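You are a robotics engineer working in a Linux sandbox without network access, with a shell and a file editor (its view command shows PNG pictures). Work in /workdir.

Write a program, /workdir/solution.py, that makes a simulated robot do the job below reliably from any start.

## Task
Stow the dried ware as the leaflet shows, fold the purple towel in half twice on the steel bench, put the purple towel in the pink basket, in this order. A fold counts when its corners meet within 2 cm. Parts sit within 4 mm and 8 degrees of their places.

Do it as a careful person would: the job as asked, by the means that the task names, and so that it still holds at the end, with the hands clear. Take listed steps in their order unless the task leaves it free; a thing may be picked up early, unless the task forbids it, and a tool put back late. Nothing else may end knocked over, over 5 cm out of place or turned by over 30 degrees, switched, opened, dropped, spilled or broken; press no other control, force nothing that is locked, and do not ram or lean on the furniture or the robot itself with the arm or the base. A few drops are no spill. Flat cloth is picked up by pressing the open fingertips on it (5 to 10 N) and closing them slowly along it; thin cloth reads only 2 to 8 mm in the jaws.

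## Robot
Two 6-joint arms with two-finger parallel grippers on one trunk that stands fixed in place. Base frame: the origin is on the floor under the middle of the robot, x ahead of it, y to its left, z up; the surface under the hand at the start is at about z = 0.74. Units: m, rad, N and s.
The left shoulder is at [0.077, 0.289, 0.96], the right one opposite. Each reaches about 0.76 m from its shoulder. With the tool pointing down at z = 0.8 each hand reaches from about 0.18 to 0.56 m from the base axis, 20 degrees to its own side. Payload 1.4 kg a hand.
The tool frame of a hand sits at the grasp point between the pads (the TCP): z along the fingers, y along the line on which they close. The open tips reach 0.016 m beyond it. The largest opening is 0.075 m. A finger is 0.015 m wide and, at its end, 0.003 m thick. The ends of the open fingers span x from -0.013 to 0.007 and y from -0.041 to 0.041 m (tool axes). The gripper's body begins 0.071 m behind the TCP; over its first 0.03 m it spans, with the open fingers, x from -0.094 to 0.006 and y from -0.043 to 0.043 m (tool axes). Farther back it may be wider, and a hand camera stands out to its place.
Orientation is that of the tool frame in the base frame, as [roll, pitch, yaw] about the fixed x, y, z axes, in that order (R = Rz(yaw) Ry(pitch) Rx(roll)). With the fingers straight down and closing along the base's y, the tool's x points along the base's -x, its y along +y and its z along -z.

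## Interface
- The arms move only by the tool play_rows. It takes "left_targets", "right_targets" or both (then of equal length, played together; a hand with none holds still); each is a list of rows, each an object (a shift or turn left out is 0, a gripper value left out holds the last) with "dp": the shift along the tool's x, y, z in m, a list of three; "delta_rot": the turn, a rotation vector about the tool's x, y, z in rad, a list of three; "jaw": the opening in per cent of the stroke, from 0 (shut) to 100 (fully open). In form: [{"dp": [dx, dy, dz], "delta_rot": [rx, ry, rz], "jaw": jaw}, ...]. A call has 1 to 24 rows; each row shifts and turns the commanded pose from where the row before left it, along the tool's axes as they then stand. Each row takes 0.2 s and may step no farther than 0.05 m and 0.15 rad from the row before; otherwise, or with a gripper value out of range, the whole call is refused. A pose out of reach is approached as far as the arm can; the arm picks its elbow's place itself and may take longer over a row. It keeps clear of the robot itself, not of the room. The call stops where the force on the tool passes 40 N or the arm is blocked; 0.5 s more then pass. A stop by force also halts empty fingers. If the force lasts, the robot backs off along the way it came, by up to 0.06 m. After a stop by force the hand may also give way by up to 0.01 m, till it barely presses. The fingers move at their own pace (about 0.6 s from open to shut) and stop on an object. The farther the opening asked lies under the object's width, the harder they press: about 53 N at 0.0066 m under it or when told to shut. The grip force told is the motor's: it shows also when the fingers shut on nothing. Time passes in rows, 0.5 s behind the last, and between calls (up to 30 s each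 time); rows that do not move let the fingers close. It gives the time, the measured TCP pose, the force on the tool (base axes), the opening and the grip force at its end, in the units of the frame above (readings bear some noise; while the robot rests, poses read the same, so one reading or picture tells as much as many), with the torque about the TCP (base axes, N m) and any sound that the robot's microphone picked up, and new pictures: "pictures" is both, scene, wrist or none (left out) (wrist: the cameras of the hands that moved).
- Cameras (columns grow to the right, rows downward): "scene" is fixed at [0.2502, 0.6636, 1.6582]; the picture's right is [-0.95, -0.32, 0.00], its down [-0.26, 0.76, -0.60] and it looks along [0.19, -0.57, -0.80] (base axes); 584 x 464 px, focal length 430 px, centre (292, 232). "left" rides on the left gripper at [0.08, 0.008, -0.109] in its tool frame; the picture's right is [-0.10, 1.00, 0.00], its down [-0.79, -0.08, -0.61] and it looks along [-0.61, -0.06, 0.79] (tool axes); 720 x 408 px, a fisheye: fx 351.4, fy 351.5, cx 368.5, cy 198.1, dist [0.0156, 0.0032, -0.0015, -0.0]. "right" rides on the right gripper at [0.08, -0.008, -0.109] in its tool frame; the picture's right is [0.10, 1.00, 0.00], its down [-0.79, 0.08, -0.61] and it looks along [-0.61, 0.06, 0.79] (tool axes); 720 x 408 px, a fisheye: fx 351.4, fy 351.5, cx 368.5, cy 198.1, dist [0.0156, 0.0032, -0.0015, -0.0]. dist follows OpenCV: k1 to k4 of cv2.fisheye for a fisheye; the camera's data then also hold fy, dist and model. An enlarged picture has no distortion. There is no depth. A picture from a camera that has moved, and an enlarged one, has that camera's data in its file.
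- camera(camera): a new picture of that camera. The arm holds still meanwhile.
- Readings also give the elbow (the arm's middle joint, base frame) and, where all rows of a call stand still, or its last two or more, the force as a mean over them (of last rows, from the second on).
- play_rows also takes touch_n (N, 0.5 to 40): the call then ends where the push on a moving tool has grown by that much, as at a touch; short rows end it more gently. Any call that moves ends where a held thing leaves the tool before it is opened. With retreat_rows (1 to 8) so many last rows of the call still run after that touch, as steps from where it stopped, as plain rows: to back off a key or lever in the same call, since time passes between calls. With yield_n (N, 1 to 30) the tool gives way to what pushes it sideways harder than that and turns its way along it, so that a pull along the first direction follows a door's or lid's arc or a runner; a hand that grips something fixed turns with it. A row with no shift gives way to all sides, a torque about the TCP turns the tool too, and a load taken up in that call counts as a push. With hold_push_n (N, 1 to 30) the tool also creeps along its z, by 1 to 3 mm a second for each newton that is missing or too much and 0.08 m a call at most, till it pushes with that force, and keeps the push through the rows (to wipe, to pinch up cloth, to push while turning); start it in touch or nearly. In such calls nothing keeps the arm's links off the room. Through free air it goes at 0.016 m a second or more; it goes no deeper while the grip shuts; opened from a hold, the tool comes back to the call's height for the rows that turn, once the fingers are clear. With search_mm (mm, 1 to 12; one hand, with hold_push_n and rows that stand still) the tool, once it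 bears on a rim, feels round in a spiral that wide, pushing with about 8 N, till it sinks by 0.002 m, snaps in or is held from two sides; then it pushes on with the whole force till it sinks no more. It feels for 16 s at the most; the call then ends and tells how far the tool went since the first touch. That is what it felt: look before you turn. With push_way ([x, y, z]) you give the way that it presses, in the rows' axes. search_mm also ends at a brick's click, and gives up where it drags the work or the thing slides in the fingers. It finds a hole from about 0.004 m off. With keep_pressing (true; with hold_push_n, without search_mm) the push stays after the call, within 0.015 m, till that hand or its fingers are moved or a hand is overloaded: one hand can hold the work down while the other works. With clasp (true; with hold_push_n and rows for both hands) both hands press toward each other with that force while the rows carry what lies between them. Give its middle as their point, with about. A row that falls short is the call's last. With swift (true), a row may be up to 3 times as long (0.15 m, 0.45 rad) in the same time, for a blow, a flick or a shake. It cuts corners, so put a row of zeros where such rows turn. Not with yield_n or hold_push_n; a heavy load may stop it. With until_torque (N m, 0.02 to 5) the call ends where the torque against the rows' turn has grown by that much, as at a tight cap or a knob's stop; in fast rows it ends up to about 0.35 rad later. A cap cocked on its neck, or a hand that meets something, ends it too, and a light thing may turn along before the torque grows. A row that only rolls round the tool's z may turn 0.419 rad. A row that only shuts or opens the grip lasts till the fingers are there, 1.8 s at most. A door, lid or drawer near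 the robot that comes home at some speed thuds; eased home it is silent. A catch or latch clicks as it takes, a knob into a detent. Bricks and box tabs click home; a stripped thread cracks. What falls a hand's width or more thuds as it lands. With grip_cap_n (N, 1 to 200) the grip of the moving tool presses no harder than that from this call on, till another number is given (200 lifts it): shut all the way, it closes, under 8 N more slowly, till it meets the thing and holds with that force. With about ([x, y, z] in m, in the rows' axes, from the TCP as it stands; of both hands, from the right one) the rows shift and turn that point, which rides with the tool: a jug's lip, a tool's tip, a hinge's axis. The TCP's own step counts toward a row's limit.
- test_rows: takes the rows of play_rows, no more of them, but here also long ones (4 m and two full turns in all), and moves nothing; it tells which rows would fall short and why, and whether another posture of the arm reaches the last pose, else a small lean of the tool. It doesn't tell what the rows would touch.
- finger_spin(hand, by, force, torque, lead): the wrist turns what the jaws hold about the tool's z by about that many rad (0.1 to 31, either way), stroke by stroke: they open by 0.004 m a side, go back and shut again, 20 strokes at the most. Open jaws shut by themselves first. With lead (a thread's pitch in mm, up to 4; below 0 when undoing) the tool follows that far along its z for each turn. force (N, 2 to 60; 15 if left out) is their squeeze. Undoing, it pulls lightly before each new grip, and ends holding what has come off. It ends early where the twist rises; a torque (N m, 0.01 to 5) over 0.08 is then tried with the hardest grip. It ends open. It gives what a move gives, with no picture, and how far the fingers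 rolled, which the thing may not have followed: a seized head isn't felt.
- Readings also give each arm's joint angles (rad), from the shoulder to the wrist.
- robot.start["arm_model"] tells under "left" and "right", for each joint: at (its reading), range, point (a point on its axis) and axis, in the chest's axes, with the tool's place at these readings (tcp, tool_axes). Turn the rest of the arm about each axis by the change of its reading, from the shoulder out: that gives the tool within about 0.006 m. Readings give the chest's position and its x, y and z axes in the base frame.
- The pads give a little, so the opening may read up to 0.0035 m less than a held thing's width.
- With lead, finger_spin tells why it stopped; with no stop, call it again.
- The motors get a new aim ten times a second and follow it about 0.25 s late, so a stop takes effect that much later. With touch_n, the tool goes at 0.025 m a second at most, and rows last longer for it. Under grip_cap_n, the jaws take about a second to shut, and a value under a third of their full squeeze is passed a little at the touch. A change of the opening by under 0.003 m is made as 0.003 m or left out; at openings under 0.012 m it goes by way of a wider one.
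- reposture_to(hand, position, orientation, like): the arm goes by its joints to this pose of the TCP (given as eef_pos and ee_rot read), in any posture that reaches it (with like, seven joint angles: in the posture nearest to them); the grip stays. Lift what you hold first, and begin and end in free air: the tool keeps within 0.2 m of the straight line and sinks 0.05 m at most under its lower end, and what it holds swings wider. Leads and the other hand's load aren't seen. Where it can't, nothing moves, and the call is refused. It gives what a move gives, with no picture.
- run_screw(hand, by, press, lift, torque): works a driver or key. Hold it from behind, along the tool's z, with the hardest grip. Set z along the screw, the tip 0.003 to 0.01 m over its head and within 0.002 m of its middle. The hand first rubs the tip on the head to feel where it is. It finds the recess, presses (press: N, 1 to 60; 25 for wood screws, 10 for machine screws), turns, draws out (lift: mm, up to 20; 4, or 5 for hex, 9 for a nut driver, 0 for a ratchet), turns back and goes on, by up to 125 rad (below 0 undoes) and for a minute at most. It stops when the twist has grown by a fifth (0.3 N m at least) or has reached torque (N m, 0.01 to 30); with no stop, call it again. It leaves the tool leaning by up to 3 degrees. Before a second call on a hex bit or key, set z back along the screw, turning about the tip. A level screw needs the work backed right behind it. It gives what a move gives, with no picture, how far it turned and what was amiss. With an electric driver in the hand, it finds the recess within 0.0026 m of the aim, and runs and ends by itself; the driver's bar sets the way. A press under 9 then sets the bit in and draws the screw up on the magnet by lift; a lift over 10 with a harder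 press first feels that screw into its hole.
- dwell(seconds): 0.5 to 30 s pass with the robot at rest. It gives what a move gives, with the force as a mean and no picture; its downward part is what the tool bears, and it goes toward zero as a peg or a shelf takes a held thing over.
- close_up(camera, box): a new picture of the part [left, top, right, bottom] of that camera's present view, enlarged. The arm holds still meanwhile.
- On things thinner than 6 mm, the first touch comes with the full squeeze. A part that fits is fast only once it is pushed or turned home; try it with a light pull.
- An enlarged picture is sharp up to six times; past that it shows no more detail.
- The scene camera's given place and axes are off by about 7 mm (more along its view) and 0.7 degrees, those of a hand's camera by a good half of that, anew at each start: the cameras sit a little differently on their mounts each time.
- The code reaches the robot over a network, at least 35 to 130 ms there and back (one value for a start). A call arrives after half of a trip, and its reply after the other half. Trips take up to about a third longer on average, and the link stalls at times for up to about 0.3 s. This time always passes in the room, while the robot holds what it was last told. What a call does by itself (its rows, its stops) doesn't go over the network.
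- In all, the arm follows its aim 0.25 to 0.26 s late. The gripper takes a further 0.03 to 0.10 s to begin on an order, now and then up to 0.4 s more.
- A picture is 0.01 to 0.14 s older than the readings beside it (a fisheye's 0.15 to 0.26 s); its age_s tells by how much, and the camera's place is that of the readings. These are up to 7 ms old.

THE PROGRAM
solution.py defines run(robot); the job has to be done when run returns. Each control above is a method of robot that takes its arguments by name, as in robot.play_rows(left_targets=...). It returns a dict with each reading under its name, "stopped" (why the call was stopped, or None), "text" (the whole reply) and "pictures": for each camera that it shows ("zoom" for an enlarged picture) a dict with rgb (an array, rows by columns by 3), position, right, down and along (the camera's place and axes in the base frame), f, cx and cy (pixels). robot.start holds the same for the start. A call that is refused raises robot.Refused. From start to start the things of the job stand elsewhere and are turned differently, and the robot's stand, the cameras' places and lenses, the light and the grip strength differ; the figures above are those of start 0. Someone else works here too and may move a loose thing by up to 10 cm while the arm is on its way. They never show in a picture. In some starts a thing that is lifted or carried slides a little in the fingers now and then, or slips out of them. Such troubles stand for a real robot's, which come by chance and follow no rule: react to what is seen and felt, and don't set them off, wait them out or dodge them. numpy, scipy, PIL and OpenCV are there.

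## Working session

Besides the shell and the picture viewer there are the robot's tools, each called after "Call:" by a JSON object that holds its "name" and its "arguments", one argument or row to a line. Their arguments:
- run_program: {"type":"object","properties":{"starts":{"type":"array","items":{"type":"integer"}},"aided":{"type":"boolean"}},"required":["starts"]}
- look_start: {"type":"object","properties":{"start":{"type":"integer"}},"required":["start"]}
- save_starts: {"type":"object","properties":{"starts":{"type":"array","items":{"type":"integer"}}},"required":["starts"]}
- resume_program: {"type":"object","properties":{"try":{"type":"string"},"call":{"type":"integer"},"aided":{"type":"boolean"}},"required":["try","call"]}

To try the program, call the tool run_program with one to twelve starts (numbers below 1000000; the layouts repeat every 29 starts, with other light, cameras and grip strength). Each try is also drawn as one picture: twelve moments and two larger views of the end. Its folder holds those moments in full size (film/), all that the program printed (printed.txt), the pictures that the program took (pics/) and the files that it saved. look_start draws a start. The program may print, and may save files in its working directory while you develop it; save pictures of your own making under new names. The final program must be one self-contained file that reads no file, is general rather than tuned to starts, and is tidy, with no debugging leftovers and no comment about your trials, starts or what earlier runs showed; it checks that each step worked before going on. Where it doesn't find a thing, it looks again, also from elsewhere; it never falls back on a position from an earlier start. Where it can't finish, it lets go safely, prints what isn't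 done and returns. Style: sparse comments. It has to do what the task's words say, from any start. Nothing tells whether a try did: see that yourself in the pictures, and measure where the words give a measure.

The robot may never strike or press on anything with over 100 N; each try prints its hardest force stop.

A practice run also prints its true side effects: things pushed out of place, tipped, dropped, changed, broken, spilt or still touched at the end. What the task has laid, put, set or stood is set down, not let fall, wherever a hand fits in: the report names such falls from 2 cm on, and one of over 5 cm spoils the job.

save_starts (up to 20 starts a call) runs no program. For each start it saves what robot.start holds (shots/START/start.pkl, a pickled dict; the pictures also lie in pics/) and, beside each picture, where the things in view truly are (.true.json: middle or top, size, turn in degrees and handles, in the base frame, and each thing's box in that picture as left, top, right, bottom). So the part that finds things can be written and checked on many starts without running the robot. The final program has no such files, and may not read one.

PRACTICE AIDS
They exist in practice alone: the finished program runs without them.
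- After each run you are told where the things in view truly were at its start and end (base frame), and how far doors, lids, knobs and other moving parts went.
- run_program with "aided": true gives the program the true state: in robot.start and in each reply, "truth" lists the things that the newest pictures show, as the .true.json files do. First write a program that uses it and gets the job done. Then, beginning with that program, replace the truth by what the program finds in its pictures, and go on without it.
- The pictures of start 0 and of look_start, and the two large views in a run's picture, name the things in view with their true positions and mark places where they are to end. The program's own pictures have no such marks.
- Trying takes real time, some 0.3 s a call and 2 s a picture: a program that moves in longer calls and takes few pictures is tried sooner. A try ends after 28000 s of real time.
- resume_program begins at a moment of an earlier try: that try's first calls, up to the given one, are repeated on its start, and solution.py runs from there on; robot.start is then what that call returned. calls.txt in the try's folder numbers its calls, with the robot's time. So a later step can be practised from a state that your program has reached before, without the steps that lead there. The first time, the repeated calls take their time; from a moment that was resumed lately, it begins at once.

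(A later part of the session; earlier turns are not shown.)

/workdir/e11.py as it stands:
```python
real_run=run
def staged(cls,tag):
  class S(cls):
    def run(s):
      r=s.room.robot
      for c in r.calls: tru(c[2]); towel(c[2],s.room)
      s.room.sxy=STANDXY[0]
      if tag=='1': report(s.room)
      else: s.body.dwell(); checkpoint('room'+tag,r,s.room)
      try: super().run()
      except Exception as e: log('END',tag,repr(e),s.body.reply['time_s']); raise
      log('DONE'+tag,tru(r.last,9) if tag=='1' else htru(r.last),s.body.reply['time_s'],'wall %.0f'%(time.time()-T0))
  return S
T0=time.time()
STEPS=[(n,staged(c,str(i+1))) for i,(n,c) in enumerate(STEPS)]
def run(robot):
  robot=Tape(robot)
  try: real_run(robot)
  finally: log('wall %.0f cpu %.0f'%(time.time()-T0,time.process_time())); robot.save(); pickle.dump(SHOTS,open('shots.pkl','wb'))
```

```bash
cd /workdir && ls && python3 strip.py && wc -l solution.py && diff <(cat final_091.py) solution.py | head -300
```

```text
__pycache__
basin_cases.pkl
basin_views.pkl
cal1.py
cal2.py
cal3.py
cal4.py
cals.pkl
crop.py
e.py
e1.py
e10.py
e11.py
e12.py
e13.py
e14.py
e2.py
e3.py
e4.py
e5.py
e5lib.py
e6.py
e6_R2.py
e7.py
e8.py
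e9.py
ed.py
fin.py
final_083.py
final_089.py
final_091.py
kin.py
l2.sh
l3.sh
l4.sh
lad.py
ladle.npy
ladle_views.pkl
last.sh
lv.py
m6.sh
mk.sh
mkroom.py
mont.py
off.py
old_f_ladles_085.py
old_f_ladles_087.py
old_g_towel.py
old_g_towel_066.py
old_g_towel_068.py
old_g_towel_074.py
old_g_towel_082.py
old_g_towel_087.py
old_g_towel_R1.py
old_g_towel_arch.py
old_g_towel_arch2.py
old_g_towel_hook.py
oor.pkl
pics
runs
score.py
shots
solution.py
src
src_088
src_090
src_091
start0
strip.py
t1.py
t10.py
t100.py
t101.py
t102.py
t103.py
t104.py
t105.py
t106.py
t11.py
t11b.py
t12.py
t13.py
t14.py
t15.py
t16.py
t17.py
t18.py
t19.py
t2.py
t2.sh
t20.py
t21.py
t22.py
t23.py
t24.py
t25.py
t26.py
t27.py
t28.py
t29.py
t3.py
t3.sh
t30.py
t31.py
t32.py
t33.py
t34.py
t35.py
t36.py
t37.py
t38.py
t39.py
t4.py
t40.py
t41.py
t42.py
t43.py
t44.py
t45.py
t46.py
t47.py
t48.py
t49.py
t5.py
t50.py
t51.py
t52.py
t53.py
t54.py
t55.py
t56.py
t57.py
t58.py
t59.py
t6.py
t60.py
t61.py
t62.py
t63.py
t64.py
t65.py
t66.py
t67.py
t68.py
t69.py
t7.py
t70.py
t71.py
t72.py
t73.py
t74.py
t75.py
t76.py
t77.py
t78.py
t79.py
t8.py
t80.py
t81.py
t82.py
t83.py
t84.py
t85.py
t86.py
t87.py
t88.py
t89.py
t9.py
t90.py
t91.py
t92.py
t93.py
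t94.py
t95.py
t96.py
t97.py
t98.py
t99.py
tl.sh
tune.py
v
v009_0.pkl
v009_1.pkl
v009_21.pkl
v009_3.pkl
var
undefined set() unused set() 2493 lines, longest 140
2492 solution.py
1254,1257c1254,1258
<         """The arm that takes a vessel, and where to: its seat or, if that is too far, within the other arm's reach."""
<         arm, seat = self.nearest_arm(thing.p), self.seat()
<         for hand in (arm, self.other(arm)):
<             if self.plan(hand, thing, seat):
---
>         """The arm that takes a vessel, and where to: its seat or, if that is too far or not yet its turn, a free place."""
>         arm, seat, due = self.nearest_arm(thing.p), self.seat(), thing.kind is ORDER[len(self.stack)]
>         hands = arm, self.other(arm)
>         for hand in hands:
>             if due and self.plan(hand, thing, seat):
1259,1261c1260,1263
<         for place in self.spare_places(thing.kind, self.other(arm).foot)[:120:4]:
<             if self.plan(arm, thing, place) and self.plan(self.other(arm), Thing(thing.kind, place), seat):
<                 return arm, place, False
---
>         for first, second in [hands] if due else zip(hands, hands):
>             for place in self.spare_places(thing.kind, second.foot)[:120:4]:
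>                 if self.plan(first, thing, place) and (not due or self.plan(second, Thing(thing.kind, place), seat)):
>                     return first, place, False
1322,1325c1324,1328
<     def carry(self, arm, held, seat, high):
<         """Brings a vessel almost over its seat: an arm that is stretched out sags and strays."""
<         low, way = BENCH + 0.072, heading(arm.azimuth(seat))
<         first = self.level(held, at(self.carried(arm, held).p, low), arm.R)
---
>     def way_to(self, arm, held, seat, nested):
>         """Poses that bring a vessel almost over its seat: an arm that is stretched out sags and strays."""
>         low, start, way = BENCH + 0.072, self.carried(arm, held).p, heading(arm.azimuth(seat))
>         high = self.hover() if nested else low
>         first = self.level(held, at(start, max(start[2], low)), arm.R)
1327c1330
<         before, over = ((p - SHORT * way + (0.02 * UP - back * way) * (high > low), R) for back in (0.085, 0.02))
---
>         before, over = ((p - SHORT * way + (0.02 * UP - back * way) * nested, R) for back in (0.085, 0.02))
1330c1333,1340
<         self.body.move({arm: [first, middle, before, over, (p - SHORT * way, R)]}, step=0.03, angle=0.1, rest=3)
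---
>         return [first, middle, before, over, (p - SHORT * way, R)]
> 
>     def carry(self, arm, held, seat, nested):
>         if nested and held[0] is not BOWL:
>             # A basin can slide till it hangs by its rim, and would then sweep the stack away.
>             self.body.move({arm: self.way_to(arm, held, seat, nested)[:2]}, step=0.03, angle=0.1, rest=3)
>             held = self.in_hand(arm, self.room.snap(arm), held)
>         self.body.move({arm: self.way_to(arm, held, seat, nested)}, step=0.03, angle=0.1, rest=3)
1373a1384
>         found = set()
1376,1380c1387,1392
<             for thing in self.exposed():
<                 seen.append(self.measure(hand, thing.kind, thing.p, view, [t for t in seen if t]))
<                 if seen[-1]:
<                     self.stack[self.stack.index(thing)] = self.room.things[self.room.things.index(thing)] = seen[-1]
<             if seen[0]:
---
>             for depth, thing in enumerate(self.exposed()):
>                 if new := self.measure(hand, thing.kind, thing.p, view, seen):
>                     self.stack[self.stack.index(thing)] = self.room.things[self.room.things.index(thing)] = new
>                     seen.append(new)
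>                     found.add(depth)
>             if len(found) == len(self.exposed()):
1381a1394,1397
>         if 0 in found:
>             self.room.forget(self.stack[0])
>             self.stack = []
>             raise Again("the large basin is not under the small one")
1468c1484
<         """One attempt to bring a vessel of this kind to the stack, or nearer to it."""
---
>         """One attempt to bring a vessel of this kind to the stack, or nearer to it, or to clear its way."""
1470c1486,1487
<         if len(self.loose(kind)) < ORDER[len(self.stack):].count(kind):
---
>         in_the_way = [t for t in self.loose(SMALL_BASIN) if not self.stack and dist(t.p, room.stand.p) < 0.17]
>         if not in_the_way and len(self.loose(kind)) < ORDER[len(self.stack):].count(kind):
1472c1489,1490
<         thing = min(self.loose(kind), key=lambda t: dist(t.p, room.stand.p) + any(dist(t.p, p) < 0.03 for p in self.upset))
---
>         thing = min(in_the_way or self.loose(kind),
>                     key=lambda t: dist(t.p, room.stand.p) + any(dist(t.p, p) < 0.03 for p in self.upset))
1477c1495
<             held = self.carry(arm, held, seat, self.hover() if nested else BENCH + 0.072)
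---
>             held = self.carry(arm, held, seat, nested)
1483c1501
<         self.last_seen = seat
---
>         self.last_seen = room.stand.p if in_the_way else seat
1488c1506
<         elif seen := room.locate(room.look(arm), kind, seat):
---
>         elif seen := room.locate(room.look(arm), thing.kind, seat):
1506,1518c1524,1539
<         for level, kind in enumerate(ORDER):
<             for _ in range(3 * TRIES):
<                 try:
<                     if len(self.stack) > level:
<                         self.true_up()
<                         break
<                     self.take_one(kind)
<                 except Again:
<                     for arm in self.body.arms:
<                         if arm.p[2] < 0.87:
<                             self.withdraw(arm)
<             if len(self.stack) == level:
<                 raise GiveUp(f"a {kind.name} could not be stacked")
---
>         level, tries = 0, [0] * len(ORDER)
>         while level < len(ORDER):
>             tries[level] += 1
>             if tries[level] > 3 * TRIES:
>                 raise GiveUp(f"a {ORDER[level].name} could not be stacked")
>             try:
>                 if len(self.stack) == level:
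>                     self.take_one(ORDER[level])
>                 else:
>                     self.true_up()
>                     level += 1
>             except Again:
>                 level = min(level, len(self.stack))
>                 for arm in self.body.arms:
>                     if arm.p[2] < 0.87:
>                         self.withdraw(arm)
```

```bash
cd /workdir && cp solution.py final_094.py && cp -r src src_094 && grep -n '#' solution.py | head -120; grep -n 'open(\|pickle\|truth\|np.load\|imwrite\|print(' solution.py; head -40 solution.py
```

```text
188:    # Joint offsets, shift and lean of the foot, shift and turn of the camera on its mount, sag per N m.
386:# How red, green and blue change from the inside of an edge to its outside.
474:# The stand's axes have their origin in the ring.
481:# A ladle's axes are those in which it lies, with the origin under its cup and x toward its hole.
956:                # A basin's bright floor looks much like a bowl, but its edge is less clear.
1086:# For a pinch on the rim: its radius and height, the slope of the wall, how deep the tips go, and the mass.
1092:# The ware nests as deep as the leaflet shows only if it is turned by whole facets.
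1094:# Radius and height at which the fingers bear on the rim, from inside and from outside.
1098:# How far a vessel, and a ladle, may have moved in the fingers: from the usual to a bad slide.
1337:            # A basin can slide till it hangs by its rim, and would then sweep the stack away.
1426:        # Where the same nudge has just fallen short, it goes farther by as much.
1543:# How far in front of the rail's axis a handle belongs, and how far under the peg its hole's middle then lies.
1983:# How far the towel's left end should stand out over the tray's rim: when spread, and after the second fold.
1985:# By the number of layers: how far from the corner they are clamped, the overhang that this needs, and the finger's reach under them.
1987:# The hem's way over the first fold: ahead of its end, above it, and the fingers' tilt.
2020:        # Where on the cloth the inner finger takes hold.
2262:                # A corner that has caught on the rim keeps its crease till it has lain flat, beside the rim or beyond it.
2304:        # The inner fingers pin the cloth while the hem unfolds.
2338:        # The cloth lags behind the fingers.
2386:                        # The near wall's outside widens the outline; the far rim is true.
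2406:        # The basket's shaded walls can look like the towel's sheen.
2488:        print("Done: the ware is stowed, and the towel lies folded in the basket.")
2490:        print(f"Stopped, because {why}. Not done: {'; '.join(name for name, _ in steps)}.")
"""Stows the ware on its stand, folds the towel twice and puts it in the basket."""
from contextlib import suppress
from itertools import islice, product

import cv2
import numpy as np
from scipy import ndimage
from scipy.spatial.transform import Rotation

BENCH = 0.74
TIP = 0.016
OPEN = 0.075
BOWLS, LADLES = 6, 3
UP = np.array([0.0, 0.0, 1.0])
WRIST = np.array([-0.044, 0.0, -0.1663])


class GiveUp(Exception):
    """A step cannot be finished."""


    """An attempt went wrong; it may work after a new look."""


class OutOfReach(Again):
    """An arm cannot take a pose."""


def vec(*a):
    return np.array(a, float)


def at(p, z):
    return vec(p[0], p[1], z)


def unit(v):
    v = np.asarray(v, float)
    return v / (np.linalg.norm(v, axis=-1, keepdims=True) + 1e-12)
```

Call:
{"name": "run_program", "arguments": {
  "starts": [213,214,215,216,217,218,219,220,221,222,223,224]
}}

```text
start 213: the program ran to its end; ended at 900 s after 556 calls; force stops 0; side effects: none; picture: runs/094_start213/film.png
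truly, at the start (base frame, m): ware stand middle [0.595, -0.181, 0.881], turned -90.0 degrees; large nesting basin middle [0.422, -0.632, 0.773], turned -90.0 degrees; small nesting basin middle [0.265, -0.495, 0.77], turned -90.0 degrees; blue-rimmed rice bowl middle [0.35, 0.21, 0.771], turned -90.0 degrees; blue-rimmed rice bowl middle [0.239, 0.311, 0.771], turned -90.0 degrees; blue-rimmed rice bowl middle [0.239, 0.109, 0.771], turned -90.0 degrees; blue-rimmed rice bowl middle [0.461, 0.311, 0.771], turned -90.0 degrees; blue-rimmed rice bowl middle [0.461, 0.109, 0.771], turned -90.0 degrees; blue-rimmed rice bowl middle [0.24, -0.668, 0.771], turned -90.0 degrees; short ladle middle [0.579, -0.57, 0.753], turned -90.0 degrees; short ladle middle [0.635, -0.61, 0.753], turned 90.0 degrees; short ladle middle [0.691, -0.57, 0.753], turned -90.0 degrees; purple towel middle [0.312, -0.188, 0.755], its own corners [[0.365, -0.228, 0.741], [0.337, -0.132, 0.741], [0.228, -0.096, 0.742], [0.27, -0.344, 0.745]], 45% lying open; steel bench top [0.57, -0.38, 0.74], turned -90.0 degrees; ware basket top [0.621, 0.184, 0.744], turned -90.0 degrees; blue draining tray middle [0.35, 0.21, 0.745], turned -90.0 degrees
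truly, at the end (base frame, m): ware stand middle [0.595, -0.18, 0.881], turned -90.0 degrees; large nesting basin middle [0.594, -0.056, 0.777], turned 1.0 degrees; small nesting basin middle [0.594, -0.057, 0.778], turned 25.0 degrees; blue-rimmed rice bowl middle [0.595, -0.057, 0.792], turned 157.0 degrees; blue-rimmed rice bowl middle [0.595, -0.057, 0.82], turned 111.0 degrees; blue-rimmed rice bowl middle [0.596, -0.057, 0.811], turned 67.0 degrees; blue-rimmed rice bowl middle [0.595, -0.057, 0.801], turned -158.0 degrees; blue-rimmed rice bowl middle [0.595, -0.057, 0.782], turned -23.0 degrees; blue-rimmed rice bowl middle [0.595, -0.057, 0.83], turned 66.0 degrees; short ladle middle [0.635, -0.192, 0.895], turned 3.0 degrees; short ladle middle [0.636, -0.273, 0.895], turned -3.0 degrees; short ladle middle [0.637, -0.353, 0.895], turned -3.0 degrees; purple towel middle [0.633, 0.188, 0.754], its own corners [[0.563, 0.234, 0.748], [0.56, 0.232, 0.75], [0.567, 0.242, 0.754], [0.565, 0.231, 0.745]], 25% lying open; steel bench top [0.57, -0.38, 0.74], turned -90.0 degrees; ware basket top [0.621, 0.184, 0.744], turned -90.0 degrees; blue draining tray middle [0.351, 0.202, 0.745], turned -90.0 degrees
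Done: the ware is stowed, and the towel lies folded in the basket.

start 214: the program ran to its end; ended at 898 s after 567 calls; force stops 0; side effects: none; picture: runs/094_start214/film.png
truly, at the start (base frame, m): ware stand middle [0.645, -0.131, 0.881], turned -90.0 degrees; large nesting basin middle [0.472, -0.582, 0.773], turned -90.0 degrees; small nesting basin middle [0.315, -0.445, 0.77], turned -90.0 degrees; blue-rimmed rice bowl middle [0.4, 0.26, 0.771], turned -90.0 degrees; blue-rimmed rice bowl middle [0.289, 0.361, 0.771], turned -90.0 degrees; blue-rimmed rice bowl middle [0.289, 0.159, 0.771], turned -90.0 degrees; blue-rimmed rice bowl middle [0.511, 0.361, 0.771], turned -90.0 degrees; blue-rimmed rice bowl middle [0.511, 0.159, 0.771], turned -90.0 degrees; blue-rimmed rice bowl middle [0.29, -0.618, 0.771], turned -90.0 degrees; short ladle middle [0.629, -0.52, 0.753], turned -90.0 degrees; short ladle middle [0.685, -0.56, 0.753], turned 90.0 degrees; short ladle middle [0.741, -0.52, 0.753], turned -90.0 degrees; purple towel middle [0.362, -0.138, 0.755], its own corners [[0.415, -0.178, 0.741], [0.387, -0.082, 0.741], [0.278, -0.046, 0.742], [0.32, -0.294, 0.745]], 45% lying open; steel bench top [0.62, -0.33, 0.74], turned -90.0 degrees; ware basket top [0.674, 0.225, 0.744], turned -89.0 degrees; blue draining tray middle [0.4, -0.52, 0.745], turned -90.0 degrees
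truly, at the end (base frame, m): ware stand middle [0.645, -0.13, 0.881], turned -90.0 degrees; large nesting basin middle [0.645, -0.006, 0.777], turned 0.0 degrees; small nesting basin middle [0.644, -0.007, 0.778], turned 23.0 degrees; blue-rimmed rice bowl middle [0.645, -0.005, 0.792], turned -112.0 degrees; blue-rimmed rice bowl middle [0.645, -0.006, 0.82], turned 135.0 degrees; blue-rimmed rice bowl middle [0.645, -0.005, 0.811], turned 45.0 degrees; blue-rimmed rice bowl middle [0.645, -0.005, 0.801], turned -157.0 degrees; blue-rimmed rice bowl middle [0.645, -0.006, 0.782], turned -22.0 degrees; blue-rimmed rice bowl middle [0.645, -0.006, 0.83], turned 68.0 degrees; short ladle middle [0.684, -0.142, 0.895], turned 4.0 degrees; short ladle middle [0.686, -0.303, 0.895], turned 3.0 degrees; short ladle middle [0.686, -0.223, 0.895], turned -1.0 degrees; purple towel middle [0.689, 0.227, 0.753], its own corners [[0.618, 0.282, 0.747], [0.616, 0.267, 0.751], [0.63, 0.286, 0.754], [0.617, 0.278, 0.745]], 26% lying open; steel bench top [0.62, -0.33, 0.74], turned -90.0 degrees; ware basket top [0.674, 0.225, 0.744], turned -89.0 degrees; blue draining tray middle [0.4, 0.254, 0.745], turned -90.0 degrees
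Done: the ware is stowed, and the towel lies folded in the basket.

start 215: the program ran to its end; ended at 880 s after 557 calls; force stops 0; side effects: none; picture: runs/094_start215/film.png
truly, at the start (base frame, m): ware stand middle [0.645, -0.131, 0.881], turned -90.0 degrees; large nesting basin middle [0.472, -0.582, 0.773], turned -90.0 degrees; small nesting basin middle [0.315, -0.445, 0.77], turned -90.0 degrees; blue-rimmed rice bowl middle [0.394, 0.26, 0.771], turned -90.0 degrees; blue-rimmed rice bowl middle [0.282, 0.361, 0.771], turned -90.0 degrees; blue-rimmed rice bowl middle [0.283, 0.159, 0.771], turned -90.0 degrees; blue-rimmed rice bowl middle [0.504, 0.361, 0.771], turned -90.0 degrees; blue-rimmed rice bowl middle [0.505, 0.159, 0.771], turned -90.0 degrees; blue-rimmed rice bowl middle [0.29, -0.618, 0.771], turned -90.0 degrees; short ladle middle [0.629, -0.52, 0.753], turned -90.0 degrees; short ladle middle [0.685, -0.56, 0.753], turned 90.0 degrees; short ladle middle [0.741, -0.52, 0.753], turned -90.0 degrees; purple towel middle [0.362, -0.138, 0.755], its own corners [[0.415, -0.178, 0.741], [0.387, -0.082, 0.741], [0.278, -0.046, 0.742], [0.32, -0.294, 0.745]], 45% lying open; steel bench top [0.62, -0.33, 0.74], turned -90.0 degrees; ware basket top [0.671, 0.234, 0.744], turned -90.0 degrees; blue draining tray middle [0.4, -0.52, 0.745], turned -90.0 degrees
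truly, at the end (base frame, m): ware stand middle [0.645, -0.131, 0.881], turned -90.0 degrees; large nesting basin middle [0.645, -0.006, 0.777], turned 26.0 degrees; small nesting basin middle [0.644, -0.006, 0.778], turned 27.0 degrees; blue-rimmed rice bowl middle [0.645, -0.005, 0.792], turned 156.0 degrees; blue-rimmed rice bowl middle [0.645, -0.005, 0.82], turned 133.0 degrees; blue-rimmed rice bowl middle [0.645, -0.005, 0.811], turned 43.0 degrees; blue-rimmed rice bowl middle [0.645, -0.005, 0.801], turned -159.0 degrees; blue-rimmed rice bowl middle [0.645, -0.005, 0.782], turned -114.0 degrees; blue-rimmed rice bowl middle [0.645, -0.005, 0.83], turned -24.0 degrees; short ladle middle [0.687, -0.143, 0.895], turned 4.0 degrees; short ladle middle [0.684, -0.223, 0.895], turned 2.0 degrees; short ladle middle [0.684, -0.303, 0.895], turned 4.0 degrees; purple towel middle [0.713, 0.225, 0.756], its own corners [[0.645, 0.291, 0.748], [0.649, 0.289, 0.751], [0.651, 0.289, 0.757], [0.653, 0.285, 0.745]], 23% lying open; steel bench top [0.62, -0.33, 0.74], turned -90.0 degrees; ware basket top [0.671, 0.234, 0.744], turned -90.0 degrees; blue draining tray middle [0.394, 0.258, 0.745], turned -90.0 degrees
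Stopped, because the towel does not lie folded within the basket. Not done: folding the towel and putting it in the basket.

start 216: the program ran to its end; ended at 926 s after 607 calls; force stops 0; side effects: none; picture: runs/094_start216/film.png
truly, at the start (base frame, m): ware stand middle [0.645, -0.131, 0.881], turned -90.0 degrees; large nesting basin middle [0.472, -0.582, 0.773], turned -90.0 degrees; small nesting basin middle [0.315, -0.445, 0.77], turned -90.0 degrees; blue-rimmed rice bowl middle [0.4, 0.26, 0.771], turned -90.0 degrees; blue-rimmed rice bowl middle [0.289, 0.361, 0.771], turned -90.0 degrees; blue-rimmed rice bowl middle [0.289, 0.159, 0.771], turned -90.0 degrees; blue-rimmed rice bowl middle [0.511, 0.361, 0.771], turned -90.0 degrees; blue-rimmed rice bowl middle [0.511, 0.159, 0.771], turned -90.0 degrees; blue-rimmed rice bowl middle [0.29, -0.618, 0.771], turned -90.0 degrees; short ladle middle [0.629, -0.52, 0.753], turned -90.0 degrees; short ladle middle [0.685, -0.56, 0.753], turned 90.0 degrees; short ladle middle [0.741, -0.52, 0.753], turned -90.0 degrees; purple towel middle [0.362, -0.138, 0.755], its own corners [[0.415, -0.178, 0.741], [0.387, -0.082, 0.741], [0.278, -0.046, 0.742], [0.32, -0.294, 0.745]], 45% lying open; steel bench top [0.62, -0.33, 0.74], turned -90.0 degrees; ware basket top [0.678, 0.228, 0.744], turned -93.0 degrees; blue draining tray middle [0.4, -0.52, 0.745], turned -90.0 degrees
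truly, at the end (base frame, m): ware stand middle [0.645, -0.13, 0.881], turned -90.0 degrees; large nesting basin middle [0.645, -0.006, 0.777], turned 3.0 degrees; small nesting basin middle [0.644, -0.006, 0.778], turned 27.0 degrees; blue-rimmed rice bowl middle [0.646, -0.008, 0.792], turned -92.0 degrees; blue-rimmed rice bowl middle [0.646, -0.008, 0.82], turned 155.0 degrees; blue-rimmed rice bowl middle [0.646, -0.008, 0.811], turned -47.0 degrees; blue-rimmed rice bowl middle [0.646, -0.008, 0.801], turned -160.0 degrees; blue-rimmed rice bowl middle [0.646, -0.009, 0.782], turned -25.0 degrees; blue-rimmed rice bowl middle [0.646, -0.008, 0.83], turned -25.0 degrees; short ladle middle [0.686, -0.143, 0.895], turned 2.0 degrees; short ladle middle [0.685, -0.222, 0.895], turned 7.0 degrees; short ladle middle [0.684, -0.303, 0.895], turned 0.0 degrees; purple towel middle [0.694, 0.23, 0.755], its own corners [[0.625, 0.286, 0.748], [0.625, 0.282, 0.751], [0.631, 0.29, 0.754], [0.632, 0.286, 0.745]], 25% lying open; steel bench top [0.62, -0.33, 0.74], turned -90.0 degrees; ware basket top [0.677, 0.228, 0.744], turned -93.0 degrees; blue draining tray middle [0.4, 0.252, 0.745], turned -90.0 degrees
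Done: the ware is stowed, and the towel lies folded in the basket.

start 217: the program ran to its end; ended at 953 s after 590 calls; force stops 0; side effects: none; picture: runs/094_start217/film.png
truly, at the start (base frame, m): ware stand middle [0.595, -0.181, 0.881], turned -90.0 degrees; large nesting basin middle [0.422, -0.632, 0.773], turned -90.0 degrees; small nesting basin middle [0.265, -0.495, 0.77], turned -90.0 degrees; blue-rimmed rice bowl middle [0.35, 0.21, 0.771], turned -90.0 degrees; blue-rimmed rice bowl middle [0.239, 0.311, 0.771], turned -90.0 degrees; blue-rimmed rice bowl middle [0.239, 0.109, 0.771], turned -90.0 degrees; blue-rimmed rice bowl middle [0.461, 0.311, 0.771], turned -90.0 degrees; blue-rimmed rice bowl middle [0.461, 0.109, 0.771], turned -90.0 degrees; blue-rimmed rice bowl middle [0.24, -0.668, 0.771], turned -90.0 degrees; short ladle middle [0.589, -0.576, 0.753], turned -88.0 degrees; short ladle middle [0.646, -0.615, 0.753], turned 92.0 degrees; short ladle middle [0.701, -0.573, 0.753], turned -88.0 degrees; purple towel middle [0.312, -0.188, 0.755], its own corners [[0.365, -0.228, 0.741], [0.337, -0.132, 0.741], [0.228, -0.096, 0.742], [0.27, -0.344, 0.745]], 45% lying open; steel bench top [0.57, -0.38, 0.74], turned -90.0 degrees; ware basket top [0.622, 0.177, 0.744], turned -90.0 degrees; blue draining tray middle [0.35, -0.57, 0.745], turned -90.0 degrees
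truly, at the end (base frame, m): ware stand middle [0.595, -0.181, 0.881], turned -90.0 degrees; large nesting basin middle [0.595, -0.056, 0.777], turned 4.0 degrees; small nesting basin middle [0.595, -0.057, 0.778], turned 28.0 degrees; blue-rimmed rice bowl middle [0.595, -0.057, 0.792], turned 157.0 degrees; blue-rimmed rice bowl middle [0.595, -0.057, 0.82], turned 89.0 degrees; blue-rimmed rice bowl middle [0.595, -0.057, 0.811], turned 44.0 degrees; blue-rimmed rice bowl middle [0.595, -0.057, 0.801], turned 179.0 degrees; blue-rimmed rice bowl middle [0.595, -0.057, 0.782], turned -46.0 degrees; blue-rimmed rice bowl middle [0.595, -0.057, 0.83], turned 66.0 degrees; short ladle middle [0.638, -0.193, 0.895], turned 1.0 degrees; short ladle middle [0.637, -0.273, 0.895], turned 0.0 degrees; short ladle middle [0.636, -0.353, 0.895], turned 0.0 degrees; purple towel middle [0.636, 0.184, 0.757], its own corners [[0.562, 0.232, 0.746], [0.565, 0.233, 0.749], [0.567, 0.233, 0.752], [0.578, 0.238, 0.745]], 23% lying open; steel bench top [0.57, -0.38, 0.74], turned -90.0 degrees; ware basket top [0.621, 0.176, 0.744], turned -90.0 degrees; blue draining tray middle [0.35, 0.207, 0.745], turned -90.0 degrees
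Done: the ware is stowed, and the towel lies folded in the basket.

start 218: the program ran to its end; ended at 1011 s after 634 calls; force stops 0; side effects: none; picture: runs/094_start218/film.png
truly, at the start (base frame, m): ware stand middle [0.595, -0.081, 0.881], turned -90.0 degrees; large nesting basin middle [0.422, -0.532, 0.773], turned -90.0 degrees; small nesting basin middle [0.265, -0.395, 0.77], turned -90.0 degrees; blue-rimmed rice bowl middle [0.35, 0.31, 0.771], turned -90.0 degrees; blue-rimmed rice bowl middle [0.239, 0.411, 0.771], turned -90.0 degrees; blue-rimmed rice bowl middle [0.239, 0.209, 0.771], turned -90.0 degrees; blue-rimmed rice bowl middle [0.461, 0.411, 0.771], turned -90.0 degrees; blue-rimmed rice bowl middle [0.461, 0.209, 0.771], turned -90.0 degrees; blue-rimmed rice bowl middle [0.24, -0.568, 0.771], turned -90.0 degrees; short ladle middle [0.579, -0.47, 0.753], turned -90.0 degrees; short ladle middle [0.635, -0.51, 0.753], turned 90.0 degrees; short ladle middle [0.691, -0.47, 0.753], turned -90.0 degrees; purple towel middle [0.312, -0.088, 0.755], its own corners [[0.365, -0.128, 0.741], [0.337, -0.032, 0.741], [0.228, 0.004, 0.742], [0.27, -0.244, 0.745]], 45% lying open; steel bench top [0.57, -0.28, 0.74], turned -90.0 degrees; ware basket top [0.625, 0.272, 0.744], turned -89.0 degrees; blue draining tray middle [0.35, -0.47, 0.745], turned -90.0 degrees
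truly, at the end (base frame, m): ware stand middle [0.595, -0.081, 0.881], turned -90.0 degrees; large nesting basin middle [0.595, 0.044, 0.777], turned 27.0 degrees; small nesting basin middle [0.596, 0.043, 0.778], turned 28.0 degrees; blue-rimmed rice bowl middle [0.596, 0.045, 0.792], turned -178.0 degrees; blue-rimmed rice bowl middle [0.596, 0.045, 0.821], turned 134.0 degrees; blue-rimmed rice bowl middle [0.596, 0.045, 0.811], turned 47.0 degrees; blue-rimmed rice bowl middle [0.596, 0.045, 0.801], turned -133.0 degrees; blue-rimmed rice bowl middle [0.596, 0.045, 0.782], turned -43.0 degrees; blue-rimmed rice bowl middle [0.596, 0.045, 0.831], turned -46.0 degrees; short ladle middle [0.636, -0.093, 0.895], turned 2.0 degrees; short ladle middle [0.634, -0.173, 0.895], turned 0.0 degrees; short ladle middle [0.635, -0.253, 0.895], turned 1.0 degrees; purple towel middle [0.635, 0.274, 0.753], its own corners [[0.559, 0.326, 0.748], [0.562, 0.326, 0.751], [0.566, 0.327, 0.756], [0.565, 0.327, 0.745]], 25% lying open; steel bench top [0.57, -0.28, 0.74], turned -90.0 degrees; ware basket top [0.623, 0.272, 0.744], turned -89.0 degrees; blue draining tray middle [0.351, 0.305, 0.745], turned -90.0 degrees
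Done: the ware is stowed, and the towel lies folded in the basket.

start 219: the program ran to its end; ended at 953 s after 593 calls; force stops 0; side effects: none; picture: runs/094_start219/film.png
truly, at the start (base frame, m): ware stand middle [0.595, -0.181, 0.881], turned -90.0 degrees; large nesting basin middle [0.422, -0.632, 0.773], turned -90.0 degrees; small nesting basin middle [0.265, -0.495, 0.77], turned -90.0 degrees; blue-rimmed rice bowl middle [0.35, 0.21, 0.771], turned -90.0 degrees; blue-rimmed rice bowl middle [0.239, 0.311, 0.771], turned -90.0 degrees; blue-rimmed rice bowl middle [0.239, 0.109, 0.771], turned -90.0 degrees; blue-rimmed rice bowl middle [0.461, 0.311, 0.771], turned -90.0 degrees; blue-rimmed rice bowl middle [0.461, 0.109, 0.771], turned -90.0 degrees; blue-rimmed rice bowl middle [0.24, -0.668, 0.771], turned -90.0 degrees; short ladle middle [0.579, -0.57, 0.753], turned -90.0 degrees; short ladle middle [0.635, -0.61, 0.753], turned 90.0 degrees; short ladle middle [0.691, -0.57, 0.753], turned -90.0 degrees; purple towel middle [0.312, -0.188, 0.755], its own corners [[0.365, -0.228, 0.741], [0.337, -0.132, 0.741], [0.228, -0.096, 0.742], [0.27, -0.344, 0.745]], 45% lying open; steel bench top [0.57, -0.38, 0.74], turned -90.0 degrees; ware basket top [0.638, 0.169, 0.744], turned -88.0 degrees; blue draining tray middle [0.35, -0.57, 0.745], turned -90.0 degrees
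truly, at the end (base frame, m): ware stand middle [0.595, -0.181, 0.881], turned -90.0 degrees; large nesting basin middle [0.594, -0.056, 0.777], turned 1.0 degrees; small nesting basin middle [0.595, -0.056, 0.778], turned 20.0 degrees; blue-rimmed rice bowl middle [0.598, -0.057, 0.792], turned -176.0 degrees; blue-rimmed rice bowl middle [0.598, -0.057, 0.82], turned 139.0 degrees; blue-rimmed rice bowl middle [0.598, -0.057, 0.811], turned 27.0 degrees; blue-rimmed rice bowl middle [0.598, -0.057, 0.801], turned -131.0 degrees; blue-rimmed rice bowl middle [0.598, -0.057, 0.782], turned -132.0 degrees; blue-rimmed rice bowl middle [0.598, -0.057, 0.83], turned 71.0 degrees; short ladle middle [0.634, -0.193, 0.895], turned 0.0 degrees; short ladle middle [0.637, -0.273, 0.895], turned 0.0 degrees; short ladle middle [0.635, -0.353, 0.895], turned 0.0 degrees; purple towel middle [0.65, 0.174, 0.754], its own corners [[0.575, 0.22, 0.747], [0.578, 0.219, 0.751], [0.582, 0.22, 0.754], [0.586, 0.221, 0.745]], 26% lying open; steel bench top [0.57, -0.38, 0.74], turned -90.0 degrees; ware basket top [0.637, 0.168, 0.744], turned -88.0 degrees; blue draining tray middle [0.35, 0.21, 0.745], turned -90.0 degrees
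Done: the ware is stowed, and the towel lies folded in the basket.

start 220: the program ran to its end; ended at 927 s after 590 calls; force stops 0; side effects: none; picture: runs/094_start220/film.png
truly, at the start (base frame, m): ware stand middle [0.595, -0.08, 0.881], turned -90.0 degrees; large nesting basin middle [0.422, -0.532, 0.773], turned -90.0 degrees; small nesting basin middle [0.265, -0.395, 0.77], turned -90.0 degrees; blue-rimmed rice bowl middle [0.35, 0.31, 0.771], turned -90.0 degrees; blue-rimmed rice bowl middle [0.239, 0.411, 0.771], turned -90.0 degrees; blue-rimmed rice bowl middle [0.239, 0.209, 0.771], turned -90.0 degrees; blue-rimmed rice bowl middle [0.461, 0.411, 0.771], turned -90.0 degrees; blue-rimmed rice bowl middle [0.461, 0.209, 0.771], turned -90.0 degrees; blue-rimmed rice bowl middle [0.24, -0.568, 0.771], turned -90.0 degrees; short ladle middle [0.579, -0.47, 0.753], turned -90.0 degrees; short ladle middle [0.635, -0.51, 0.753], turned 90.0 degrees; short ladle middle [0.691, -0.469, 0.753], turned -90.0 degrees; purple towel middle [0.312, -0.087, 0.755], its own corners [[0.365, -0.127, 0.741], [0.337, -0.032, 0.741], [0.228, 0.004, 0.742], [0.27, -0.244, 0.745]], 45% lying open; steel bench top [0.57, -0.28, 0.74], turned -90.0 degrees; ware basket top [0.621, 0.284, 0.744], turned -90.0 degrees; blue draining tray middle [0.35, -0.47, 0.745], turned -90.0 degrees
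truly, at the end (base frame, m): ware stand middle [0.595, -0.08, 0.881], turned -90.0 degrees; large nesting basin middle [0.595, 0.043, 0.777], turned 24.0 degrees; small nesting basin middle [0.595, 0.043, 0.778], turned 47.0 degrees; blue-rimmed rice bowl middle [0.594, 0.044, 0.792], turned 179.0 degrees; blue-rimmed rice bowl middle [0.594, 0.044, 0.82], turned 134.0 degrees; blue-rimmed rice bowl middle [0.594, 0.044, 0.811], turned 21.0 degrees; blue-rimmed rice bowl middle [0.594, 0.044, 0.801], turned -136.0 degrees; blue-rimmed rice bowl middle [0.594, 0.044, 0.782], turned -46.0 degrees; blue-rimmed rice bowl middle [0.594, 0.044, 0.83], turned 112.0 degrees; short ladle middle [0.635, -0.092, 0.895], turned 3.0 degrees; short ladle middle [0.636, -0.173, 0.895], turned 5.0 degrees; short ladle middle [0.636, -0.253, 0.895], turned -1.0 degrees; purple towel middle [0.634, 0.287, 0.754], its own corners [[0.564, 0.339, 0.747], [0.564, 0.34, 0.75], [0.567, 0.341, 0.754], [0.578, 0.343, 0.745]], 26% lying open; steel bench top [0.57, -0.28, 0.74], turned -90.0 degrees; ware basket top [0.621, 0.284, 0.744], turned -90.0 degrees; blue draining tray middle [0.351, 0.302, 0.745], turned -90.0 degrees
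Done: the ware is stowed, and the towel lies folded in the basket.

start 221: the program ran to its end; ended at 940 s after 585 calls; force stops 0; side effects: none; picture: runs/094_start221/film.png
truly, at the start (base frame, m): ware stand middle [0.595, -0.181, 0.881], turned -90.0 degrees; large nesting basin middle [0.422, -0.632, 0.773], turned -90.0 degrees; small nesting basin middle [0.265, -0.495, 0.77], turned -90.0 degrees; blue-rimmed rice bowl middle [0.35, 0.21, 0.771], turned -90.0 degrees; blue-rimmed rice bowl middle [0.239, 0.311, 0.771], turned -90.0 degrees; blue-rimmed rice bowl middle [0.239, 0.109, 0.771], turned -90.0 degrees; blue-rimmed rice bowl middle [0.461, 0.311, 0.771], turned -90.0 degrees; blue-rimmed rice bowl middle [0.461, 0.109, 0.771], turned -90.0 degrees; blue-rimmed rice bowl middle [0.24, -0.668, 0.771], turned -90.0 degrees; short ladle middle [0.588, -0.565, 0.753], turned -88.0 degrees; short ladle middle [0.645, -0.603, 0.753], turned 92.0 degrees; short ladle middle [0.7, -0.56, 0.753], turned -88.0 degrees; purple towel middle [0.312, -0.188, 0.755], its own corners [[0.365, -0.228, 0.741], [0.337, -0.132, 0.741], [0.228, -0.096, 0.742], [0.27, -0.344, 0.745]], 45% lying open; steel bench top [0.57, -0.38, 0.74], turned -90.0 degrees; ware basket top [0.629, 0.174, 0.744], turned -92.0 degrees; blue draining tray middle [0.35, -0.57, 0.745], turned -90.0 degrees
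truly, at the end (base frame, m): ware stand middle [0.595, -0.18, 0.881], turned -90.0 degrees; large nesting basin middle [0.594, -0.056, 0.777], turned 0.0 degrees; small nesting basin middle [0.594, -0.056, 0.778], turned 22.0 degrees; blue-rimmed rice bowl middle [0.594, -0.057, 0.792], turned 133.0 degrees; blue-rimmed rice bowl middle [0.594, -0.057, 0.82], turned 110.0 degrees; blue-rimmed rice bowl middle [0.594, -0.057, 0.811], turned 42.0 degrees; blue-rimmed rice bowl middle [0.594, -0.057, 0.801], turned 178.0 degrees; blue-rimmed rice bowl middle [0.594, -0.057, 0.782], turned -114.0 degrees; blue-rimmed rice bowl middle [0.594, -0.057, 0.83], turned 45.0 degrees; short ladle middle [0.636, -0.193, 0.895], turned -3.0 degrees; short ladle middle [0.635, -0.273, 0.895], turned 1.0 degrees; short ladle middle [0.638, -0.353, 0.895], turned 0.0 degrees; purple towel middle [0.639, 0.179, 0.757], its own corners [[0.562, 0.231, 0.747], [0.572, 0.233, 0.751], [0.574, 0.234, 0.754], [0.574, 0.233, 0.745]], 23% lying open; steel bench top [0.57, -0.38, 0.74], turned -90.0 degrees; ware basket top [0.626, 0.174, 0.744], turned -92.0 degrees; blue draining tray middle [0.35, 0.208, 0.745], turned -90.0 degrees
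Done: the ware is stowed, and the towel lies folded in the basket.

start 222: the program ran to its end; ended at 907 s after 571 calls; force stops 0; side effects: none; picture: runs/094_start222/film.png
truly, at the start (base frame, m): ware stand middle [0.595, -0.08, 0.881], turned -90.0 degrees; large nesting basin middle [0.422, -0.532, 0.773], turned -90.0 degrees; small nesting basin middle [0.265, -0.395, 0.77], turned -90.0 degrees; blue-rimmed rice bowl middle [0.35, 0.31, 0.771], turned -90.0 degrees; blue-rimmed rice bowl middle [0.239, 0.411, 0.771], turned -90.0 degrees; blue-rimmed rice bowl middle [0.239, 0.209, 0.771], turned -90.0 degrees; blue-rimmed rice bowl middle [0.461, 0.411, 0.771], turned -90.0 degrees; blue-rimmed rice bowl middle [0.461, 0.209, 0.771], turned -90.0 degrees; blue-rimmed rice bowl middle [0.24, -0.568, 0.771], turned -90.0 degrees; short ladle middle [0.587, -0.472, 0.753], turned -92.0 degrees; short ladle middle [0.641, -0.514, 0.753], turned 88.0 degrees; short ladle middle [0.699, -0.476, 0.753], turned -92.0 degrees; purple towel middle [0.312, -0.087, 0.755], its own corners [[0.365, -0.127, 0.741], [0.337, -0.032, 0.741], [0.228, 0.004, 0.742], [0.27, -0.244, 0.745]], 45% lying open; steel bench top [0.57, -0.28, 0.74], turned -90.0 degrees; ware basket top [0.621, 0.284, 0.744], turned -90.0 degrees; blue draining tray middle [0.35, -0.47, 0.745], turned -90.0 degrees
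truly, at the end (base frame, m): ware stand middle [0.595, -0.08, 0.881], turned -90.0 degrees; large nesting basin middle [0.594, 0.044, 0.777], turned 25.0 degrees; small nesting basin middle [0.596, 0.045, 0.778], turned 48.0 degrees; blue-rimmed rice bowl middle [0.596, 0.043, 0.792], turned -179.0 degrees; blue-rimmed rice bowl middle [0.596, 0.043, 0.82], turned 137.0 degrees; blue-rimmed rice bowl middle [0.596, 0.043, 0.811], turned 46.0 degrees; blue-rimmed rice bowl middle [0.596, 0.043, 0.801], turned -134.0 degrees; blue-rimmed rice bowl middle [0.596, 0.043, 0.782], turned -44.0 degrees; blue-rimmed rice bowl middle [0.596, 0.043, 0.83], turned 114.0 degrees; short ladle middle [0.636, -0.093, 0.895], turned -1.0 degrees; short ladle middle [0.635, -0.173, 0.895], turned 7.0 degrees; short ladle middle [0.636, -0.252, 0.895], turned 3.0 degrees; purple towel middle [0.63, 0.285, 0.753], its own corners [[0.562, 0.341, 0.748], [0.56, 0.341, 0.752], [0.566, 0.343, 0.756], [0.568, 0.339, 0.745]], 26% lying open; steel bench top [0.57, -0.28, 0.74], turned -90.0 degrees; ware basket top [0.621, 0.285, 0.744], turned -90.0 degrees; blue draining tray middle [0.351, 0.301, 0.745], turned -90.0 degrees
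Done: the ware is stowed, and the towel lies folded in the basket.

start 223: the program ran to its end; ended at 931 s after 600 calls; force stops 0; side effects: none; picture: runs/094_start223/film.png
truly, at the start (base frame, m): ware stand middle [0.595, -0.181, 0.881], turned -90.0 degrees; large nesting basin middle [0.422, -0.632, 0.773], turned -90.0 degrees; small nesting basin middle [0.265, -0.495, 0.77], turned -90.0 degrees; blue-rimmed rice bowl middle [0.35, 0.21, 0.771], turned -90.0 degrees; blue-rimmed rice bowl middle [0.239, 0.311, 0.771], turned -90.0 degrees; blue-rimmed rice bowl middle [0.239, 0.109, 0.771], turned -90.0 degrees; blue-rimmed rice bowl middle [0.461, 0.311, 0.771], turned -90.0 degrees; blue-rimmed rice bowl middle [0.461, 0.109, 0.771], turned -90.0 degrees; blue-rimmed rice bowl middle [0.24, -0.668, 0.771], turned -90.0 degrees; short ladle middle [0.579, -0.57, 0.753], turned -90.0 degrees; short ladle middle [0.635, -0.61, 0.753], turned 90.0 degrees; short ladle middle [0.691, -0.57, 0.753], turned -90.0 degrees; purple towel middle [0.312, -0.188, 0.755], its own corners [[0.365, -0.228, 0.741], [0.337, -0.132, 0.741], [0.228, -0.096, 0.742], [0.27, -0.344, 0.745]], 45% lying open; steel bench top [0.57, -0.38, 0.74], turned -90.0 degrees; ware basket top [0.621, 0.184, 0.744], turned -90.0 degrees; blue draining tray middle [0.35, -0.57, 0.745], turned -90.0 degrees
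truly, at the end (base frame, m): ware stand middle [0.595, -0.181, 0.881], turned -90.0 degrees; large nesting basin middle [0.594, -0.056, 0.777], turned 0.0 degrees; small nesting basin middle [0.595, -0.057, 0.778], turned 27.0 degrees; blue-rimmed rice bowl middle [0.595, -0.054, 0.792], turned 156.0 degrees; blue-rimmed rice bowl middle [0.595, -0.054, 0.82], turned 88.0 degrees; blue-rimmed rice bowl middle [0.595, -0.054, 0.811], turned 42.0 degrees; blue-rimmed rice bowl middle [0.595, -0.054, 0.801], turned -159.0 degrees; blue-rimmed rice bowl middle [0.596, -0.054, 0.783], turned -115.0 degrees; blue-rimmed rice bowl middle [0.595, -0.054, 0.83], turned 66.0 degrees; short ladle middle [0.636, -0.192, 0.895], turned 6.0 degrees; short ladle middle [0.634, -0.273, 0.895], turned 1.0 degrees; short ladle middle [0.635, -0.353, 0.895], turned 1.0 degrees; purple towel middle [0.63, 0.185, 0.753], its own corners [[0.56, 0.242, 0.748], [0.566, 0.24, 0.751], [0.567, 0.241, 0.754], [0.57, 0.242, 0.745]], 26% lying open; steel bench top [0.57, -0.38, 0.74], turned -90.0 degrees; ware basket top [0.621, 0.184, 0.744], turned -90.0 degrees; blue draining tray middle [0.35, 0.201, 0.745], turned -90.0 degrees
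Done: the ware is stowed, and the towel lies folded in the basket.

start 224: the program ran to its end; ended at 1039 s after 606 calls; force stops 0; side effects: none; picture: runs/094_start224/film.png
truly, at the start (base frame, m): ware stand middle [0.645, -0.131, 0.881], turned -90.0 degrees; large nesting basin middle [0.472, -0.582, 0.773], turned -90.0 degrees; small nesting basin middle [0.315, -0.445, 0.77], turned -90.0 degrees; blue-rimmed rice bowl middle [0.4, 0.26, 0.771], turned -90.0 degrees; blue-rimmed rice bowl middle [0.289, 0.361, 0.771], turned -90.0 degrees; blue-rimmed rice bowl middle [0.289, 0.159, 0.771], turned -90.0 degrees; blue-rimmed rice bowl middle [0.511, 0.361, 0.771], turned -90.0 degrees; blue-rimmed rice bowl middle [0.511, 0.159, 0.771], turned -90.0 degrees; blue-rimmed rice bowl middle [0.29, -0.618, 0.771], turned -90.0 degrees; short ladle middle [0.629, -0.52, 0.753], turned -90.0 degrees; short ladle middle [0.685, -0.56, 0.753], turned 90.0 degrees; short ladle middle [0.741, -0.52, 0.753], turned -90.0 degrees; purple towel middle [0.362, -0.138, 0.755], its own corners [[0.415, -0.178, 0.741], [0.387, -0.082, 0.741], [0.278, -0.046, 0.742], [0.32, -0.294, 0.745]], 45% lying open; steel bench top [0.62, -0.33, 0.74], turned -90.0 degrees; ware basket top [0.671, 0.234, 0.744], turned -90.0 degrees; blue draining tray middle [0.4, -0.52, 0.745], turned -90.0 degrees
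truly, at the end (base frame, m): ware stand middle [0.645, -0.131, 0.881], turned -90.0 degrees; large nesting basin middle [0.645, -0.007, 0.777], turned -1.0 degrees; small nesting basin middle [0.645, -0.007, 0.778], turned 23.0 degrees; blue-rimmed rice bowl middle [0.645, -0.005, 0.792], turned -111.0 degrees; blue-rimmed rice bowl middle [0.645, -0.005, 0.821], turned 138.0 degrees; blue-rimmed rice bowl middle [0.645, -0.005, 0.811], turned 48.0 degrees; blue-rimmed rice bowl middle [0.645, -0.005, 0.802], turned -155.0 degrees; blue-rimmed rice bowl middle [0.645, -0.005, 0.782], turned -111.0 degrees; blue-rimmed rice bowl middle [0.645, -0.007, 0.832], turned 71.0 degrees; short ladle middle [0.687, -0.143, 0.895], turned -1.0 degrees; short ladle middle [0.684, -0.304, 0.895], turned -1.0 degrees; short ladle middle [0.687, -0.223, 0.895], turned 2.0 degrees; purple towel middle [0.685, 0.237, 0.754], its own corners [[0.617, 0.292, 0.748], [0.613, 0.291, 0.753], [0.617, 0.294, 0.755], [0.622, 0.29, 0.745]], 26% lying open; steel bench top [0.62, -0.33, 0.74], turned -90.0 degrees; ware basket top [0.67, 0.234, 0.744], turned -90.0 degrees; blue draining tray middle [0.4, 0.258, 0.745], turned -90.0 degrees
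Done: the ware is stowed, and the towel lies folded in the basket.
```

```bash
cd /workdir && cat t92.py t93.py; ls runs/094_start215 runs/094_start215/film; tail -5 runs/094_start215/calls.txt
```

```text
import sys,glob,json,numpy as np
d='runs/'+sys.argv[1]; C=[l.split() for l in open(d+'/calls.txt')]; P=sorted(glob.glob(d+'/pics/*.json')); P=[p for p in P if not p.split('/')[-1].startswith('000') and 'true' not in p]
cams=[c for c in C if c[3]=='camera']; print(len(P),len(cams))
t=0; k=0; line=''
for c in C:
    if c[3]=='camera':
        j=json.load(open(P[k])); n=P[k].split('/')[-1][:5]; k+=1
        line+=' [%s %s %.0f %.0f %.0f]'%(c[0],n[-1],*(np.array(j['position'])*1e3))
        if float(sys.argv[2])<=float(c[1])<=float(sys.argv[3]): print(c[1],line)
        line=''
    else: line+=' %s%.1f'%({'play_rows':'','dwell':'D','reposture_to':'R'}[c[3]],float(c[1])-t)
    t=float(c[1])
from off import *
d='runs/'+sys.argv[1]; C=[l.split() for l in open(d+'/calls.txt')]; P=sorted(glob.glob(d+'/pics/*.json'),key=lambda p:int(p.split('/')[-1].split('_')[0])); P=[p for p in P if not p.split('/')[-1].startswith('000') and 'true' not in p]
cams=[c for c in C if c[3]=='camera']; ims=[]
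for c,p in zip(cams,P):
    j=json.load(open(p))
    if float(sys.argv[2])<=float(c[1])<=float(sys.argv[3]) and eval(sys.argv[4] if len(sys.argv)>4 else '1'):
        im=cv2.imread(p[:-5]+'.png')[::-1,::-1]; im=cv2.resize(np.ascontiguousarray((255*(im/255.)**.8).astype(np.uint8)),None,fx=.34,fy=.34,interpolation=cv2.INTER_AREA)
        cv2.putText(im,'%s %s'%(c[1],p.split('_')[-1][0]),(30,14),0,.45,(0,255,255),1); ims.append(im)
print(len(ims)); cv2.imwrite('v/a.png',mont(ims,6,1))
runs/094_start215:
calls.txt
film
film.png
pics
printed.txt
solution.py

runs/094_start215/film:
00_0s.png
01_47s.png
02_74s.png
03_109s.png
04_159s.png
05_198s.png
06_283s.png
07_353s.png
08_492s.png
09_679s.png
10_754s.png
11_880s.png
553 870.1 s play_rows
554 871.9 s play_rows
555 876.9 s play_rows
556 876.9 s camera
557 880.0 s play_rows
```

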